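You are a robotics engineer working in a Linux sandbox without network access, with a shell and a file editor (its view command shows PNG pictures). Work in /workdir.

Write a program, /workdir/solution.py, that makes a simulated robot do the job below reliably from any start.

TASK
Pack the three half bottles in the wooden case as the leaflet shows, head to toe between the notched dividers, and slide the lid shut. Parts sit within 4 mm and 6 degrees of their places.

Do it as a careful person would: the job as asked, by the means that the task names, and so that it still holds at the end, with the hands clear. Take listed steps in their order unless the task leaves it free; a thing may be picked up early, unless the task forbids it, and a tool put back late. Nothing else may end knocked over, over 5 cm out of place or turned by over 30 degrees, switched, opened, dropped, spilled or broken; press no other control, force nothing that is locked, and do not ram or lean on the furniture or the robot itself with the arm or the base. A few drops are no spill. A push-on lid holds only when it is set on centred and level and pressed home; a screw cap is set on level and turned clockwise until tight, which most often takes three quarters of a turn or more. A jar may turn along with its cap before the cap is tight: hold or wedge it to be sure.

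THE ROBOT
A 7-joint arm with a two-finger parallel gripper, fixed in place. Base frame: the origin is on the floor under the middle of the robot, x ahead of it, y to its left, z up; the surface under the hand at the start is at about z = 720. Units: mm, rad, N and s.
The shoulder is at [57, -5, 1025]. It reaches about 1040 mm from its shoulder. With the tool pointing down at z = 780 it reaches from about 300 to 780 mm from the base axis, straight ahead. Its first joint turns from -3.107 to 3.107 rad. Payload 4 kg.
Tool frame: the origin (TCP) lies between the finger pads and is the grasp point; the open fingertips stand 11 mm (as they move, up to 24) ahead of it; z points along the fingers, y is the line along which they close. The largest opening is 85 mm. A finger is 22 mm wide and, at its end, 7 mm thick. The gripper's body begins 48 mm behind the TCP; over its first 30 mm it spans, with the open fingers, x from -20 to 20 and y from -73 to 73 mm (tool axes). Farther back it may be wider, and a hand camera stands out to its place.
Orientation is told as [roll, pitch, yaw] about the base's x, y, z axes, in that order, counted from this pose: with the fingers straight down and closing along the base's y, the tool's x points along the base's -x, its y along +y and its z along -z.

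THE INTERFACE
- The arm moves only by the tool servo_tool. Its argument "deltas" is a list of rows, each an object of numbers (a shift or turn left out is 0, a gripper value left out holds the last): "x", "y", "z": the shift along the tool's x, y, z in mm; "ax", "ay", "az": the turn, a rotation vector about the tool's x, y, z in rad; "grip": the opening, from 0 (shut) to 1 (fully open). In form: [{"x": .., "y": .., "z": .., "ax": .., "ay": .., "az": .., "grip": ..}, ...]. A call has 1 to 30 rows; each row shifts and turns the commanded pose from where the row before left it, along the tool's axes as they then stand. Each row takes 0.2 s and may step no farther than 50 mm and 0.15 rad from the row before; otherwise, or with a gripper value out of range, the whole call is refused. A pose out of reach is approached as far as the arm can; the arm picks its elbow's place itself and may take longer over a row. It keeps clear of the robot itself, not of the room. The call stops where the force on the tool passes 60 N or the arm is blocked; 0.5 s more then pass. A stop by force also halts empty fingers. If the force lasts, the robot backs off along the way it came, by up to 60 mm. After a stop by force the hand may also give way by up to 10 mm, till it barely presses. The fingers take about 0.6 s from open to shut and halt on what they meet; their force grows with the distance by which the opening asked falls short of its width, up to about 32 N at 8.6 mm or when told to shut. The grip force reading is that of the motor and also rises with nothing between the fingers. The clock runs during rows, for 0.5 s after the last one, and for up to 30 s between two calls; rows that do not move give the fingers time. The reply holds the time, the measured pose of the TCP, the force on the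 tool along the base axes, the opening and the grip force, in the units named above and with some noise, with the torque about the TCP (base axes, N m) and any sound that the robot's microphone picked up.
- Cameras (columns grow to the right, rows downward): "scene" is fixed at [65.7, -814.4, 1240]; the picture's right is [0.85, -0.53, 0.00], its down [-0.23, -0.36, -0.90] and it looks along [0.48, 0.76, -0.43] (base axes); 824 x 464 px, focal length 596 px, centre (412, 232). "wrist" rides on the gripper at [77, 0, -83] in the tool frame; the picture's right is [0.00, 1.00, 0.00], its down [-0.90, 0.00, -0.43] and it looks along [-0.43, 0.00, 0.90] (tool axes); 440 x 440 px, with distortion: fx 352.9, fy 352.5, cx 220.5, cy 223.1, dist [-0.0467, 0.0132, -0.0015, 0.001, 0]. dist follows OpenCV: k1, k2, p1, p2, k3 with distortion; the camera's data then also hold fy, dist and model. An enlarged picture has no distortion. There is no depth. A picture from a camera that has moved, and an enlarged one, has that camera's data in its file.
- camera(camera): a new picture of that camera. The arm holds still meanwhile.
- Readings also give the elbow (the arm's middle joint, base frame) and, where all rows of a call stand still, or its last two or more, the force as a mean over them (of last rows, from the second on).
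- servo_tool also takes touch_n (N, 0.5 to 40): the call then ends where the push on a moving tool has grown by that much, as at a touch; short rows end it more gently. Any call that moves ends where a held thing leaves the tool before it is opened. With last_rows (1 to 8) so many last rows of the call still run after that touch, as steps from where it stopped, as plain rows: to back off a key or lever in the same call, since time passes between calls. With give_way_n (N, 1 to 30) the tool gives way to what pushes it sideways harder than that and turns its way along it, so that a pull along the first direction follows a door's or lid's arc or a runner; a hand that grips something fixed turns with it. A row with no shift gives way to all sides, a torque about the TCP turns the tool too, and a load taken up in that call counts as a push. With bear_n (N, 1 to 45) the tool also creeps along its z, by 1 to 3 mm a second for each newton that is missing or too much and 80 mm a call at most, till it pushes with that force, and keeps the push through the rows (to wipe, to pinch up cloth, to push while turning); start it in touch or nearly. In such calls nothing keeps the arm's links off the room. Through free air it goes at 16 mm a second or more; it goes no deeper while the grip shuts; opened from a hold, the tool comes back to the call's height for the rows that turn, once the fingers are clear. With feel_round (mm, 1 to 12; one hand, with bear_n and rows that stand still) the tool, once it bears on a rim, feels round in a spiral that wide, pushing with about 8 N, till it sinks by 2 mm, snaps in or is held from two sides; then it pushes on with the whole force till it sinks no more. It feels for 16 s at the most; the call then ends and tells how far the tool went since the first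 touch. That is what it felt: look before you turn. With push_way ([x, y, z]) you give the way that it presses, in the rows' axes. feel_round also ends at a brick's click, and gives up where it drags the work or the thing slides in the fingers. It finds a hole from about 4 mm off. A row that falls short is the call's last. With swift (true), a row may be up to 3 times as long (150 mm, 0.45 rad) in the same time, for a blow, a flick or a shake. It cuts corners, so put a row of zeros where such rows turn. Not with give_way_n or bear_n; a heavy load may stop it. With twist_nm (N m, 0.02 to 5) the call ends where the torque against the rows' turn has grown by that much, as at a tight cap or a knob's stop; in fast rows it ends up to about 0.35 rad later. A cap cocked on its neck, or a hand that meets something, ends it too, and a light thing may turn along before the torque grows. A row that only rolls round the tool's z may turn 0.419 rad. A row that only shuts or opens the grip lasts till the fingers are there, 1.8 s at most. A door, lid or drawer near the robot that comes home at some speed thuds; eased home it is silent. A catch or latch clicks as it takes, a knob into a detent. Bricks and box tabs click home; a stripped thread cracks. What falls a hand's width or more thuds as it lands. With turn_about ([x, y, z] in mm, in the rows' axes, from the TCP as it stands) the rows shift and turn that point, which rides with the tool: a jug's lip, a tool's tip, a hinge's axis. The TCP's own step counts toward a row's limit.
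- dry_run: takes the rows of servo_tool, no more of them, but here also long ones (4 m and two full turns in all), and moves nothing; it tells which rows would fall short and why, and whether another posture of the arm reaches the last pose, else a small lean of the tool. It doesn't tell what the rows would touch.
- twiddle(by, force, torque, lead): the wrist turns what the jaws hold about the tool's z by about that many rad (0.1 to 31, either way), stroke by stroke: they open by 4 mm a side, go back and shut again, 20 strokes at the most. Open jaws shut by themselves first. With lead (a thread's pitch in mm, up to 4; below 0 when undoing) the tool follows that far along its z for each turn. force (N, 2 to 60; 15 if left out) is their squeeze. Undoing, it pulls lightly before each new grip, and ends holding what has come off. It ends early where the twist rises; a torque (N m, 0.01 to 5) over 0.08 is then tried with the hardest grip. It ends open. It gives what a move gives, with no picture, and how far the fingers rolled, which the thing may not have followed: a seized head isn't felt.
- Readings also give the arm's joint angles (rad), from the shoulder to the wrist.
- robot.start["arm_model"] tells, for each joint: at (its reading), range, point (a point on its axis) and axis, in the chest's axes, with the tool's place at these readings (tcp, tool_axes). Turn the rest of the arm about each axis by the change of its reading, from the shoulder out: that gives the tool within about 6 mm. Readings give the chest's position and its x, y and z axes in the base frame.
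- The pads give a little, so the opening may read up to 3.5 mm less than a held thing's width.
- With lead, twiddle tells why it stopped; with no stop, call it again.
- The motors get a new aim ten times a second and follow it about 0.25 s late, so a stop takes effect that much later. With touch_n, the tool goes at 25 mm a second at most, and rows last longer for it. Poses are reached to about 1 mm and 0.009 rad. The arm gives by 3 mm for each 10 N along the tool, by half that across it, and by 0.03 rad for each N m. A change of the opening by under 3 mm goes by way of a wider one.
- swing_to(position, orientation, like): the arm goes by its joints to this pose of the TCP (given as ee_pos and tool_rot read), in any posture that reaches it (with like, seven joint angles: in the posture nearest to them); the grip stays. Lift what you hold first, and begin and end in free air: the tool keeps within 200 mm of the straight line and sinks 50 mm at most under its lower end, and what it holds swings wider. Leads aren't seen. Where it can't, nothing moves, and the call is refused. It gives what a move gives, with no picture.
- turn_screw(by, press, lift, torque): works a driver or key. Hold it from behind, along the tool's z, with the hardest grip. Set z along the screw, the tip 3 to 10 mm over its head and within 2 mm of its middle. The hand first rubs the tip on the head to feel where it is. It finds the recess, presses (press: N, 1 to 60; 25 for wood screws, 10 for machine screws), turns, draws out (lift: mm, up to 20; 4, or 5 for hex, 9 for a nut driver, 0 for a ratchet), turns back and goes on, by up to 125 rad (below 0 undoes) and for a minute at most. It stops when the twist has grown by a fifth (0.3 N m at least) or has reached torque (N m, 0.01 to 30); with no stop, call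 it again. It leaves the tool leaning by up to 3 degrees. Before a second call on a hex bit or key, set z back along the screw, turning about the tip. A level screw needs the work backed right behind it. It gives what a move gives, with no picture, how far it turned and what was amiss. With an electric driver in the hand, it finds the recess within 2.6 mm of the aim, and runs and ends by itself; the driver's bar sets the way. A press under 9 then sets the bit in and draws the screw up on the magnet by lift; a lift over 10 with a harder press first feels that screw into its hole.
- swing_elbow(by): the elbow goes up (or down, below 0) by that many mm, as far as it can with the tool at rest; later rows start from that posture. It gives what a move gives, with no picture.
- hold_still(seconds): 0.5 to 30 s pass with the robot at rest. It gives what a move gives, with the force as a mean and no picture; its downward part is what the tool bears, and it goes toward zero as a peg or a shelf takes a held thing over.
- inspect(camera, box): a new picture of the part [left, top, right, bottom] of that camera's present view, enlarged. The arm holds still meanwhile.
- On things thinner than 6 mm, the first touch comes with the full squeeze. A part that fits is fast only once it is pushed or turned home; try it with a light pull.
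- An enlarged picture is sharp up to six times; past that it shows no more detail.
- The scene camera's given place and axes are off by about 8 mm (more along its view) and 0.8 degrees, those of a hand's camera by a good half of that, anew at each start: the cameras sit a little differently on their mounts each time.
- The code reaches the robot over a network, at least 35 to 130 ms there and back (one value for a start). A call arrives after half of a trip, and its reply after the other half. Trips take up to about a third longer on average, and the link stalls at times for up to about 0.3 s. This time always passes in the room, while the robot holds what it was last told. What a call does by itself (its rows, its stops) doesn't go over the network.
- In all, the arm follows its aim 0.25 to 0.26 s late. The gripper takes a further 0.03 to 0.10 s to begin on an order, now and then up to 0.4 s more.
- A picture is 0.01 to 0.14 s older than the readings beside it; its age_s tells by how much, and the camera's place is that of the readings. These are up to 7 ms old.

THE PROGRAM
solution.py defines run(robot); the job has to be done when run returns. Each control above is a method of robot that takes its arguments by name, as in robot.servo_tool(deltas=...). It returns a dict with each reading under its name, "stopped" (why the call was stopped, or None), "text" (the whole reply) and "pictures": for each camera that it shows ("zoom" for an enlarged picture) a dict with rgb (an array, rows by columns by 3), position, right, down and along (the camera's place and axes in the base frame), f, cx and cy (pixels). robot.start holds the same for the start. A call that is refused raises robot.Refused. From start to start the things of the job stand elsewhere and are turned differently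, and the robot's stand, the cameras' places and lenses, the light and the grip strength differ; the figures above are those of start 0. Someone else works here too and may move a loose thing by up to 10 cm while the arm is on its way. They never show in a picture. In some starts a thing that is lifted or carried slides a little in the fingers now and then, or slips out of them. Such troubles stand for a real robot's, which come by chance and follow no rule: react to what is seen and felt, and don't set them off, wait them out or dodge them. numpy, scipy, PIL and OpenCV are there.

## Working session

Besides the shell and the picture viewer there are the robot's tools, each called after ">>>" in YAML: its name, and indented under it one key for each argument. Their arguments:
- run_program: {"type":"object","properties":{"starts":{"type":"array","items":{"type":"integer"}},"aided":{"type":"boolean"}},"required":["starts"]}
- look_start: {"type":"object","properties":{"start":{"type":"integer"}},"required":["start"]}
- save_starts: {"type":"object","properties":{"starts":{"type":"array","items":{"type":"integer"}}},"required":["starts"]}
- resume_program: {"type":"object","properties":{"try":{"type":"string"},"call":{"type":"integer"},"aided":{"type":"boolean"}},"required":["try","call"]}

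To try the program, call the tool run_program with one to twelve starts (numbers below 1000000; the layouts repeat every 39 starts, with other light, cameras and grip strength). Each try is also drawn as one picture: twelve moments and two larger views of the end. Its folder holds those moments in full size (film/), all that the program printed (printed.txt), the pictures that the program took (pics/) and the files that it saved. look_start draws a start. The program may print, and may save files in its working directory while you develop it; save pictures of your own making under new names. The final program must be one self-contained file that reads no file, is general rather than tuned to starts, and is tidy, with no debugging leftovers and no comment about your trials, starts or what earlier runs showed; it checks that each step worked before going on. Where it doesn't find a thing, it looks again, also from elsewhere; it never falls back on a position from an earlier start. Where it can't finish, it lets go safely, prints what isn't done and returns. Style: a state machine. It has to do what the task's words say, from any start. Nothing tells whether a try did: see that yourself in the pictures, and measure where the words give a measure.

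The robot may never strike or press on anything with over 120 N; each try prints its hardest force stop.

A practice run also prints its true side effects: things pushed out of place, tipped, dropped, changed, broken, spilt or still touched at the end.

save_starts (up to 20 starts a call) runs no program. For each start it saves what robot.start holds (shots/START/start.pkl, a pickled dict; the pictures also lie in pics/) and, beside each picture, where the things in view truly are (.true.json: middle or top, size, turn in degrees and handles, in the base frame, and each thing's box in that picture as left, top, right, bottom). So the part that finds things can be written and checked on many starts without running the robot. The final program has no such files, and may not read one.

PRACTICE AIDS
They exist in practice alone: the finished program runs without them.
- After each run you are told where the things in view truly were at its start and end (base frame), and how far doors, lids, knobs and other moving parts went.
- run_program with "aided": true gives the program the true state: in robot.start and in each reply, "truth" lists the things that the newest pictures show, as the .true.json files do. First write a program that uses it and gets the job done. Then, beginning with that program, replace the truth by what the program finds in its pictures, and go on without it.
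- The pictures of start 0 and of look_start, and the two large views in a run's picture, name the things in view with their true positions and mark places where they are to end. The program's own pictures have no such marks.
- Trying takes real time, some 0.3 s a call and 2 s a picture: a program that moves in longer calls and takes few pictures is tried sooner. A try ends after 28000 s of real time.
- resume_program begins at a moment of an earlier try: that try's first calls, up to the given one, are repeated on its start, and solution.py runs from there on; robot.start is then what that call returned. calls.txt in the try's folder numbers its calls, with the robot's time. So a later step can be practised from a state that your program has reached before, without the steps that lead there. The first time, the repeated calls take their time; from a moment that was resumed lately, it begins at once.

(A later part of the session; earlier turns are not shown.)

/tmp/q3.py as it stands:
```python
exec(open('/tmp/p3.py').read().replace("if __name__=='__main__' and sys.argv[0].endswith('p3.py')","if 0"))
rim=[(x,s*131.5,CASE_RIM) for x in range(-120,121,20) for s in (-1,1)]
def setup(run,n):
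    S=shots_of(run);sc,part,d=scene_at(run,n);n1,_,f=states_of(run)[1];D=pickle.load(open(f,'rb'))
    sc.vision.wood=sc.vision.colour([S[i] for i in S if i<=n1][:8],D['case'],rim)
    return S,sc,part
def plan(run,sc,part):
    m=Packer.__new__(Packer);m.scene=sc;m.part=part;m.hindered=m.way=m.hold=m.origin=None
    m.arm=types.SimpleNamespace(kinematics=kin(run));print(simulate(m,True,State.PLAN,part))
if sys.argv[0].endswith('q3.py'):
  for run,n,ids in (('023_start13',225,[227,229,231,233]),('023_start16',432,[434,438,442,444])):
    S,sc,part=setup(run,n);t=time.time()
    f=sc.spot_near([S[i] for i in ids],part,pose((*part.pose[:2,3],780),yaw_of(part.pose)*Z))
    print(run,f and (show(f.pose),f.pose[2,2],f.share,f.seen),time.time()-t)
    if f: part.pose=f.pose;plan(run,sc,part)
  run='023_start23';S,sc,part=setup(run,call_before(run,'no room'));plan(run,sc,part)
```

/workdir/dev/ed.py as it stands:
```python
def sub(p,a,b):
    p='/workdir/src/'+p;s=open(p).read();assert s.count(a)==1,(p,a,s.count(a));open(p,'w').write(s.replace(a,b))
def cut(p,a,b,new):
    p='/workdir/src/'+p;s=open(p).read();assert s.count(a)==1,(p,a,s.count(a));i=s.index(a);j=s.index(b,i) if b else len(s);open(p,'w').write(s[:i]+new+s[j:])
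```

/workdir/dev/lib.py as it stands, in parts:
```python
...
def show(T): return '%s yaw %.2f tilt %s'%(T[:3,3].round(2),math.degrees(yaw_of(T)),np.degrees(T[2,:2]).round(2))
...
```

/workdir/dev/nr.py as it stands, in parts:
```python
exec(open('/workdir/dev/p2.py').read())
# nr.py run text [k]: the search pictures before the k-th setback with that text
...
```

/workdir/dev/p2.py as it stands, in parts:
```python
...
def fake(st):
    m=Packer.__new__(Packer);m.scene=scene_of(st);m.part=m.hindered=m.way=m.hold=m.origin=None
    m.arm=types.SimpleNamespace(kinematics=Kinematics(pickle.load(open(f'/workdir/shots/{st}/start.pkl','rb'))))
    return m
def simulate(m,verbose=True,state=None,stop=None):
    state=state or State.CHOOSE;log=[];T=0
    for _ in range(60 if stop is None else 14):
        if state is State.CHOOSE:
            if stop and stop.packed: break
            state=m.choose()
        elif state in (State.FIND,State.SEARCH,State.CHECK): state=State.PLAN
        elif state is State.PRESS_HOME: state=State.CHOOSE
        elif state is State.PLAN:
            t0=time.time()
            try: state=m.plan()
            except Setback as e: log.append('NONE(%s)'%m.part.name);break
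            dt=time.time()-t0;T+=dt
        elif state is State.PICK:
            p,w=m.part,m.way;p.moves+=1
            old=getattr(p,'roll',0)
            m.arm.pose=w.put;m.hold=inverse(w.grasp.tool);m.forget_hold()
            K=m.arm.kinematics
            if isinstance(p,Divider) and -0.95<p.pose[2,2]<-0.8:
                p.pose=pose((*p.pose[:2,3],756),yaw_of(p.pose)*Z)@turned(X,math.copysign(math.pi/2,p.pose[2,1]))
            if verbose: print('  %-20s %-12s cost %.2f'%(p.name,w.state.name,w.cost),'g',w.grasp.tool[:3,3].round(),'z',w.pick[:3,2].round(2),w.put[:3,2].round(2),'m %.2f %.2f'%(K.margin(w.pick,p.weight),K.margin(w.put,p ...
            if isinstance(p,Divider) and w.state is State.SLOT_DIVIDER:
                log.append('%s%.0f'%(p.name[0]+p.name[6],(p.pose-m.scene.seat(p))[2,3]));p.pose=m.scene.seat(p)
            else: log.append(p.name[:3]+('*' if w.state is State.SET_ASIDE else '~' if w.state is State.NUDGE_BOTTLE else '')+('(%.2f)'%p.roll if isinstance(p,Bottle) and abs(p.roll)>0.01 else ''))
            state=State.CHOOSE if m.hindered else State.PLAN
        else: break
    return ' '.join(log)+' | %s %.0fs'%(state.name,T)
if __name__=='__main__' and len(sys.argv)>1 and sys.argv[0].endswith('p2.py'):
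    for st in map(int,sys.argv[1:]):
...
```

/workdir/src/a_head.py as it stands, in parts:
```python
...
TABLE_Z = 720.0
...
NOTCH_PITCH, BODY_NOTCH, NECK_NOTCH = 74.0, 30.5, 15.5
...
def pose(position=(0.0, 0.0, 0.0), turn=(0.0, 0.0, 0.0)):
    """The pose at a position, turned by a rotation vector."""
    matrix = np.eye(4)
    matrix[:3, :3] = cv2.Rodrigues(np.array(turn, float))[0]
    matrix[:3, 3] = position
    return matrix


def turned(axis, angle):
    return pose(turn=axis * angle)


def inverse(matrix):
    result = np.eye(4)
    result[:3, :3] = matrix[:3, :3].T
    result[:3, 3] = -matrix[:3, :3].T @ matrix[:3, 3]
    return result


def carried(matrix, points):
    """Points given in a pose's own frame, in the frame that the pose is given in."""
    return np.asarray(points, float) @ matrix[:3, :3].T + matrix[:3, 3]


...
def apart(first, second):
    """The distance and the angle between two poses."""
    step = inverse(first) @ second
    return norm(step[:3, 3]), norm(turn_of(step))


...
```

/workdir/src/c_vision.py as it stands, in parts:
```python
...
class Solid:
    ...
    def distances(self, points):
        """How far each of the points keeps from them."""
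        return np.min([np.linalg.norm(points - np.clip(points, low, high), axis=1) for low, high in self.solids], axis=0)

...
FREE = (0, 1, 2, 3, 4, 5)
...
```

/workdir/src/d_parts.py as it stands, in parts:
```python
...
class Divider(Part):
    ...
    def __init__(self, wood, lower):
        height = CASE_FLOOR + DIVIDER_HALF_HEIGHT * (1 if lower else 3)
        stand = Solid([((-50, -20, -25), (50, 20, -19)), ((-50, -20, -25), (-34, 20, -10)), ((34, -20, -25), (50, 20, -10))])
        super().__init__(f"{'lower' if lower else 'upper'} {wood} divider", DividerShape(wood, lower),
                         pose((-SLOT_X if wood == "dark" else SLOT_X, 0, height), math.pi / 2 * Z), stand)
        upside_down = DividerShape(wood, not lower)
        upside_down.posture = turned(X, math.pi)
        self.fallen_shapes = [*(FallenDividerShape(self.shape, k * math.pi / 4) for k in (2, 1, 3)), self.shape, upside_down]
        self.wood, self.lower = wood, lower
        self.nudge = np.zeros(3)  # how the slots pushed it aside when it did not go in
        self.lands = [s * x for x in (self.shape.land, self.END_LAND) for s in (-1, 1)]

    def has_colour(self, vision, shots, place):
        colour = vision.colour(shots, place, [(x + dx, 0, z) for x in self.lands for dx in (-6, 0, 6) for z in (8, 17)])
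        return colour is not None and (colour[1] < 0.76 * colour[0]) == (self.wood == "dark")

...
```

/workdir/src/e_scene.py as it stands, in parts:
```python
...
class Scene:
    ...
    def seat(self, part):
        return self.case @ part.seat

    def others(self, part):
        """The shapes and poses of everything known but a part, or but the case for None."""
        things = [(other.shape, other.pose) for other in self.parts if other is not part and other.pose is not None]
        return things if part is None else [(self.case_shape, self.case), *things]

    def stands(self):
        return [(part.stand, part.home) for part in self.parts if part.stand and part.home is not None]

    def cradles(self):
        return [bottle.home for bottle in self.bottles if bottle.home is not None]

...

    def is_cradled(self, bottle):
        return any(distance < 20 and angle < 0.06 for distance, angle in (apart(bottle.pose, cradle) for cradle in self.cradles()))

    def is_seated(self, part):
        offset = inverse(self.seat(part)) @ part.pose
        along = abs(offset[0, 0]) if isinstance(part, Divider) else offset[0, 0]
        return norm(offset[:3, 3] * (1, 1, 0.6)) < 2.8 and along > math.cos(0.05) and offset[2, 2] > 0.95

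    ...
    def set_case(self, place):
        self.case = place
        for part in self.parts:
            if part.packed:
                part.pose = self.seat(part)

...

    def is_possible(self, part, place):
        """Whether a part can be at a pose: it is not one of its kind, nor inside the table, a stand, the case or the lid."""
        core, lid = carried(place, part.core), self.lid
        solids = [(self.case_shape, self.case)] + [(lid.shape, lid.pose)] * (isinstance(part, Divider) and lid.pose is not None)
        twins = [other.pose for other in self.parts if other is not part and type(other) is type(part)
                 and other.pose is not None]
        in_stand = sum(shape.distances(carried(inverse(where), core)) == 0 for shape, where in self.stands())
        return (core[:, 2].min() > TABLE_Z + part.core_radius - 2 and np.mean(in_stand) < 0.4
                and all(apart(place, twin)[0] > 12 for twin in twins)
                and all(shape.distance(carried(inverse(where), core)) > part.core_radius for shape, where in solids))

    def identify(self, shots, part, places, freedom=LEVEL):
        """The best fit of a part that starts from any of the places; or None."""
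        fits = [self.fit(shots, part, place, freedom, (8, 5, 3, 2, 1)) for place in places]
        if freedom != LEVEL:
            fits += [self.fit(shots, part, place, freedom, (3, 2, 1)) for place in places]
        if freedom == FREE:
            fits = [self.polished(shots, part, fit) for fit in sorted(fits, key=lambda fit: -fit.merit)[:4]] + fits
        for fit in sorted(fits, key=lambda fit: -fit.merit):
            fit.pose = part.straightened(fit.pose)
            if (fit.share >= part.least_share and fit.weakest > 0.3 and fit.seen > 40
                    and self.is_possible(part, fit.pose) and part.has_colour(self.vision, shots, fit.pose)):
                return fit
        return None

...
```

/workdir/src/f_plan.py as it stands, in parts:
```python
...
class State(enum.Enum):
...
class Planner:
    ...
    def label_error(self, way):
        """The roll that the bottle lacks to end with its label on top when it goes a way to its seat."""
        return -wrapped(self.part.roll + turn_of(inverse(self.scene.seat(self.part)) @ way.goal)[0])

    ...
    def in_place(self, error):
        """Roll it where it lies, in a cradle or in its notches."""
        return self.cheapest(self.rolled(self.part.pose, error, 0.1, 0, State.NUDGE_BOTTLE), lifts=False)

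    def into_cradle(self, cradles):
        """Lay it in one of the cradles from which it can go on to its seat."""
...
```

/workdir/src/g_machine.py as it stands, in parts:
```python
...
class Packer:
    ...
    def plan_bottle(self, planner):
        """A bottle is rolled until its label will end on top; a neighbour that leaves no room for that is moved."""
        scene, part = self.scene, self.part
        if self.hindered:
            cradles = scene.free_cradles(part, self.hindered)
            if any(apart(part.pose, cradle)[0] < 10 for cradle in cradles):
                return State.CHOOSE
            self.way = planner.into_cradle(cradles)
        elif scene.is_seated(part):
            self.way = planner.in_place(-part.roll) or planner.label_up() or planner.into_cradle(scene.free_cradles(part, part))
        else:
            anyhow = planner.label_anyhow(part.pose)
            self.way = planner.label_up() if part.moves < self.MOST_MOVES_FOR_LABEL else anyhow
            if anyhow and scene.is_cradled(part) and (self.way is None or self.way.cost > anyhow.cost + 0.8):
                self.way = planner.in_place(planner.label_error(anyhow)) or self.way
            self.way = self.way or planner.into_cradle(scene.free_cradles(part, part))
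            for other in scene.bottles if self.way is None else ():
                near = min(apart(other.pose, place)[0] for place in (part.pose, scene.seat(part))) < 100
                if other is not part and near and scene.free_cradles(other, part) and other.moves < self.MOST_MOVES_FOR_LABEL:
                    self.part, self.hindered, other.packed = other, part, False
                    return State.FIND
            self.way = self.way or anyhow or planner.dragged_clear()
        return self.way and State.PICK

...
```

```bash
cd /workdir && python3 - <<'E'
exec(open('dev/ed.py').read())
cut('e_scene.py','    def is_possible(self, part, place):','    def identify(','''    def is_possible(self, part, place):
        """Whether a part can be at a pose: not inside the table, the case, the lid, a stand or another of its kind."""
        core, lid = carried(place, part.core), self.lid

        def share_within(distance, things):
            return np.mean(sum(shape.distances(carried(inverse(where), core)) <= distance for shape, where in things) > 0)

        solids = [(self.case_shape, self.case)] + [(lid.shape, lid.pose)] * (isinstance(part, Divider) and lid.pose is not None)
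        twins = [(shape, where) for shape, where in self.others(part) if type(shape) is type(part.shape)]
        return (core[:, 2].min() > TABLE_Z + part.core_radius - 2 and share_within(part.core_radius, solids) == 0
                and share_within(0, self.stands()) < 0.4 and share_within(2.5, twins) < 0.4)

''')
sub('d_parts.py','''        self.lands = [s * x for x in (self.shape.land, self.END_LAND) for s in (-1, 1)]
''','''        self.lands = [s * x for x in (self.shape.land, self.END_LAND) for s in (-1, 1)]
        wide = [middle for middle, radius in self.shape.notches if radius == BODY_NOTCH]
        self.core = np.array([(x, 0, (-15 if lower else 15) * any(abs(x - middle) < BODY_NOTCH for middle in wide))
                              for x in self.core[:, 0]])
''')
E
cat > /tmp/m3.py <<'E'
exec(open('/tmp/q3.py').read().replace("if sys.argv[0].endswith('q3.py')","if 0"))
run='026_start65';S,sc,part=setup(run,235)
for p in sc.parts:
    if isinstance(p,Divider): p.core=Divider(p.wood,p.lower).core
P=pose((495.2,208,783.2),math.radians(3.19)*Z)
for flip in (0,math.pi):
  for s in (-1,1):
    g=P@turned(Y,math.radians(17.7))@turned(X,flip+s*0.37)
    f=sc.identify([S[i] for i in (237,239,241,243)],part,[g],FREE)
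    print(flip,s,f and (show(f.pose),f.pose[2,2],f.share))
    if f and f.share>0.9: best=f
print(sc.is_possible(part,pose((450,364,745.6),1.57*Z)@turned(X,math.pi)))
part.pose=best.pose;part.moves=1;plan(run,sc,part)
E
python3 /tmp/m3.py 2>&1 | cut -c1-200
grep -n -B12 -A2 "!! the arm fell" runs/026_start39/dbg.txt | grep -v "  fit \|settle" | sed -e 's/  */ /g' | cut -c1-220; grep -E "way |!!|roll " runs/026_start2/dbg.txt | tail -42 | sed -e 's/  */ /g' | cut -c1-150 | awk '{printf "%s", $0; if ($0 ~ /way|!!/) printf "\n"}' | cut -c1-200
```

```text
0 -1 None
0 1 None
3.141592653589793 -1 ('[495.17 208.01 783.16] yaw 3.19 tilt [-17.71 -20.63]', np.float64(-0.8802511420269465), np.float64(0.9349775784753364))
3.141592653589793 1 ('[495.16 208.01 783.15] yaw 3.19 tilt [-17.72 -20.62]', np.float64(-0.8802384222391272), np.float64(0.930648769574944))
False
  lower dark divider   SET_ASIDE    cost 1.03 g [-122.  -17.    0.] z [ 0.22 -0.87 -0.44] [ 0.13  0.11 -0.99] m 0.34 0.17 to [458. 205. 817.] yaw 42 roll 0.00 6.9s
  lower dark divider   SET_ASIDE    cost 0.77 g [-115.    0.   28.] z [ 0.67 -0.74 -0.  ] [-0.  0. -1.] m 0.39 0.83 to [538. -22. 836.] yaw 177 roll 0.00 0.3s
  lower dark divider   SLOT_DIVIDER cost 3.67 g [-24.   0.  29.] z [ 0.25 -0.01 -0.97] [ 0.25 -0.01 -0.97] m 0.31 0.10 to [540.  28. 757.] yaw 177 roll 0.00 0.1s
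low* low* ld12 | CHOOSE 7s
805- send 252 t 621.6 [ 553. -179.5 823.5] [1.606, -0.089, -0.52] F [-0.3, -0.3, 0.0] T [-0.01, 0.02, 0.0] w 24.5 0.0 q [-1. 1.4 -0.2 1.2 -1.1 1.7 -2. ] 
807- send 253 t 624.5 [ 564.6 -160.3 824.6] [1.606, -0.089, -0.52] F [1.3, 0.5, 0.0] T [0.01, 0.02, -0.01] w 24.5 0.1 q [-1. 1.4 -0.2 1.3 -1.1 1.7 -2. ] 
809- send 254 t 625.7 [ 564. -160.2 824.2] [1.604, -0.089, -0.529] F [0.1, 1.2, -0.2] T [-0.04, 0.02, 0.0] w 7.9 22.0 q [-1. 1.4 -0.2 1.3 -1.1 1.6 -2. ] 
810- picture, call 255
811-== CARRY lower pale divider call 255 t 625.7 real 1210 cpu 173
812- send 256 t 627.9 [ 564. -160.4 849.7] [1.604, -0.089, -0.529] F [0.5, 0.4, -0.3] T [-0.03, -0.03, 0.01] w 7.9 22.2 q [-1. 1.4 -0.2 1.3 -1.1 1.6 -2. ] 
813- send 257 t 630.1 [ 564.2 -160.1 909.5] [1.604, -0.089, -0.529] F [0.2, 0.6, 0.0] T [-0.07, -0.04, 0.0] w 7.9 22.1 q [-1. 1.2 -0.2 1.4 -1.2 1.7 -2. ] 
814- send 258 t 635.0 [415. -73.5 919.9] [1.174, -0.017, 0.895] F [0.3, -0.1, 0.3] T [-0.01, -0.06, -0.02] w 7.9 22.2 q [-0.7 1.2 -0.6 1.1 -0. 2. -2.2] 
815- send 259 t 635.9 [416.4 -76.5 919.8] [1.167, -0.021, 0.896] F [-0.3, -0.1, -0.6] T [0.06, -0.03, -0.02] w 7.9 21.7 q [-0.7 1.2 -0.6 1.1 -0. 2.1 -2.1] 
816- send 260 t 637.3 [408.9 -65.7 915. ] [1.152, -0.035, 0.904] F [-0.4, 0.5, 0.0] T [0.0, -0.05, -0.02] w 7.9 21.4 q [-0.7 1.1 -0.6 1.1 -0. 2. -2.1] 
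817:!! the arm fell short: out of reach
818-== RECOVER lower pale divider call 260 t 637.3 real 1227 cpu 174
819- picture, call 261
 way NUDGE_BOTTLE cost 7.00 [-20. -4.1 7.5] z [ 0.48 0. -0.88] [ 0.39 0. -0.92] to [636.8 353. 763. ] yaw -89.98 tilt [-0. -5.7]
 roll rose bottle was 2.37 seen 0.02 (0.23) way NUDGE_BOTTLE cost 7.00 [-20. -4.1 7.5] z [ 0.48 0. -0.88] [ 0.39 0. -0.92] to [636.5 353.7 763. ] yaw -89.84 tilt [-0. -5.7]
 roll rose bottle was 2.27 seen 1.24 (0.25) way NUDGE_BOTTLE cost 6.40 [-20. -4.1 7.5] z [ 0.48 0. -0.88] [ 0.39 0. -0.92] to [637.1 354.5 763. ] yaw -89.95 tilt [-0. -5.7]
 roll rose bottle was 2.18 seen -0.48 (0.16) way NUDGE_BOTTLE cost 6.40 [-20. -4.1 7.5] z [ 0.48 0. -0.88] [ 0.39 0. -0.92] to [636.6 355.7 763. ] yaw -89.90 tilt [-0. -5.7]
 roll rose bottle was 2.08 seen 1.30 (0.21) way NUDGE_BOTTLE cost 5.80 [-20. -4.1 7.5] z [ 0.48 0. -0.88] [ 0.39 0. -0.92] to [636.4 356.5 763. ] yaw -89.87 tilt [-0. -5.7]
 roll rose bottle was 1.98 seen 1.20 (0.17) way NUDGE_BOTTLE cost 5.80 [-20. -4.1 7.5] z [ 0.48 0. -0.88] [ 0.39 0. -0.92] to [636.9 356.8 763. ] yaw -89.91 tilt [-0. -5.7]
 roll rose bottle was 1.89 seen -0.78 (0.22) way NUDGE_BOTTLE cost 5.20 [-20. -4.1 7.5] z [ 0.48 0. -0.88] [ 0.39 0. -0.92] to [636.6 357.8 763. ] yaw -89.79 tilt [-0. -5.7]
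 roll rose bottle was 1.79 seen 1.26 (0.25) way NUDGE_BOTTLE cost 5.20 [-20. -4.1 7.5] z [ 0.48 0. -0.88] [ 0.39 0. -0.92] to [636.7 358.5 763. ] yaw -89.85 tilt [ 0. -5.7]
 roll rose bottle was 1.69 seen -0.30 (0.17) way NUDGE_BOTTLE cost 4.60 [-20. -4.1 7.5] z [ 0.48 0. -0.88] [ 0.39 0. -0.92] to [636.4 359.1 763. ] yaw -89.77 tilt [-0. -5.7]
 roll rose bottle was 1.60 seen 0.00 (0.25) way NUDGE_BOTTLE cost 4.60 [-20. -4.1 7.5] z [ 0.48 -0. -0.88] [ 0.39 -0. -0.92] to [636.7 360. 763. ] yaw -90.05 tilt [-0. -5.7]
 roll rose bottle was 1.49 seen 0.08 (0.29) way NUDGE_BOTTLE cost 4.00 [-20. -4.1 7.5] z [ 0.48 0. -0.88] [ 0.39 0. -0.92] to [636.6 361. 763. ] yaw -89.94 tilt [ 0. -5.7]
 roll rose bottle was 1.39 seen 0.24 (0.27) way NUDGE_BOTTLE cost 4.00 [-20. -4.1 7.5] z [ 0.48 0. -0.88] [ 0.39 0. -0.92] to [636.4 363.9 763. ] yaw -89.84 tilt [-0. -5.7]
 roll rose bottle was 1.29 seen 0.46 (0.14) way NUDGE_BOTTLE cost 3.40 [-20. -4.1 7.5] z [ 0.48 0. -0.88] [ 0.39 0. -0.92] to [637. 360.8 763. ] yaw -89.85 tilt [-0. -5.7]
 roll rose bottle was 1.19 seen 0.70 (0.16) way NUDGE_BOTTLE cost 3.40 [-20. -4.1 7.5] z [ 0.48 0. -0.88] [ 0.39 0. -0.92] to [636.5 362.6 763. ] yaw -89.98 tilt [-0. -5.7]
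 roll rose bottle was 1.10 seen 1.22 (0.15) way NUDGE_BOTTLE cost 2.80 [-20. -4.1 7.5] z [ 0.48 0. -0.88] [ 0.39 0. -0.92] to [636.5 363.7 763. ] yaw -89.76 tilt [-0. -5.7]
 roll rose bottle was 1.00 seen 0.20 (0.18) way NUDGE_BOTTLE cost 2.78 [-20. -4.4 7.2] z [ 0.52 -0. -0.85] [ 0.34 -0. -0.94] to [637. 363.8 763. ] yaw -90.13 tilt [ -0. -11.4]
 roll rose bottle was 0.80 seen 0.86 (0.19) way NUDGE_BOTTLE cost 8.80 [-20. -4.1 7.5] z [ 0.48 0. -0.88] [ 0.39 0. -0.92] to [636.3 365.2 763. ] yaw -89.84 tilt [-0. -5.7]
 roll rose bottle was 3.04 seen 1.24 (0.17) way NUDGE_BOTTLE cost 8.80 [-20. -4.4 7.2] z [ 0.52 -0. -0.85] [ 0.34 -0. -0.94] to [636.9 364.4 763. ] yaw -90.04 tilt [ 0. -11.4]
 roll rose bottle was 2.85 seen -0.92 (0.21) way NUDGE_BOTTLE cost 8.20 [-20. -4.1 7.5] z [ 0.48 0. -0.88] [ 0.39 0. -0.92] to [636.4 363.9 763. ] yaw -89.73 tilt [-0. -5.7]
 roll rose bottle was 2.75 seen -0.92 (0.16) way NUDGE_BOTTLE cost 7.60 [-20. -4.1 7.5] z [ 0.48 0. -0.88] [ 0.39 0. -0.92] to [636.7 365.1 763. ] yaw -89.77 tilt [ 0. -5.7]
 roll rose bottle was 2.65 seen -0.04 (0.21) way SEAT_BOTTLE cost 0.95 [-20. -3.5 7.7] z [ 0.42 0. -0.91] [ 0.37 -0.04 -0.93] to [758.6 44.3 763.8] yaw -95.75 tilt [-0. -2.8]
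 roll rose bottle was 2.60 seen -0.28 (0.11)
```

```bash
cd /workdir && python3 - <<'E'
exec(open('dev/ed.py').read())
cut('e_scene.py','    def is_cradled(self, bottle):','    def is_seated(','''    def spare_notches(self, bottle):
        """The middle bottle's seat, if it is free for another bottle to be rolled in; as a list."""
        middle = self.bottles[-1]
        free = bottle is not middle and not middle.packed and apart(bottle.pose, self.seat(middle))[0] > 20
        return [self.seat(middle)] * free

    def is_cradled(self, bottle):
        places = [*self.cradles(), self.seat(self.bottles[-1])]
        return any(distance < 20 and angle < 0.06 for distance, angle in (apart(bottle.pose, place) for place in places))

''')
sub('g_machine.py','''                self.way = planner.in_place(planner.label_error(anyhow)) or self.way
''','''                self.way = planner.in_place(planner.label_error(anyhow)) or self.way
            if self.way and self.way.state is State.NUDGE_BOTTLE and self.way.cost > 5:
                self.way = planner.into_cradle(scene.spare_notches(part)) or self.way
''')
E
cat > /tmp/m4.py <<'E'
exec(open('/workdir/dev/p2.py').read().replace("if __name__=='__main__' and len","if 0 and len"))
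for st in map(int,sys.argv[1:]):
  for k,roll in ((2,2.8),(3,-2.6),(4,2.9)):
    m=fake(st);sc=m.scene;p=sc.parts[k]
    for q in sc.parts[:k]: q.packed=True
    sc.set_case(sc.case);p.roll=roll;m.part=p;p.moves=1
    print(st,p.name,simulate(m,False,State.PLAN,p),flush=True)
E
sed -i 's/range(60 if stop is None else 14)/range(90 if stop is None else 60)/; s/p,w=m.part,m.way;p.moves+=1/p,w=m.part,m.way;p.moves+=1\/3 if w.state is State.NUDGE_BOTTLE else 1/' dev/p2.py
timeout 560 python3 /tmp/m4.py 2 7 > /tmp/o1.txt 2>&1 & timeout 560 python3 /tmp/m4.py 10 0 > /tmp/o2.txt 2>&1; wait; cat /tmp/o1.txt /tmp/o2.txt
```

```text
2 rose bottle ros*(2.00) ros~(1.40) ros~(0.80) ros~(0.20) ros~(-0.20) ros | CHOOSE 67s
2 red bottle whi*(0.20) red~(-2.90) red~(3.08) red*(1.88) red~(1.78) red~(1.68) red~(1.58) red~(1.48) red~(1.38) red~(1.28) red~(1.18) red~(1.08) red~(0.98) red~(0.88) red~(0.78) red~(0.68) red~(0.58) red~(0.48) red~(0.38) red~(0.28) red~(0.18) red~(0.08) red | CHOOSE 331s
2 white bottle whi~(2.30) whi~(1.70) whi~(1.10) whi~(0.50) whi~(-0.10) whi | CHOOSE 59s
7 rose bottle ros*(1.80) ros~(0.80) ros~ ros | CHOOSE 34s
10 rose bottle ros*(2.00) ros~(1.20) ros~(0.40) ros~(-0.20) ros | CHOOSE 44s
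10 red bottle whi*(0.40) red~(-2.80) red~(-3.00) red~(3.08) red*(1.88) red~(1.78) red~(1.68) red~(1.58) red~(1.48) red~(1.38) red~(1.28) red~(1.18) red~(1.08) red~(0.98) red~(0.88) red~(0.78) red~(0.68) red~(0.58) red~(0.48) red~(0.38) red~(0.28) red~(0.18) red~(0.08) red | CHOOSE 325s
10 white bottle whi~(2.30) whi~(1.70) whi~(1.10) whi~(0.50) whi~(-0.10) whi | CHOOSE 56s
0 rose bottle ros*(1.80) ros~(0.60) ros~(0.20) ros | CHOOSE 28s
0 red bottle red*(-2.60) red~(-1.80) red~(-1.00) red~(-0.20) red | CHOOSE 79s
```

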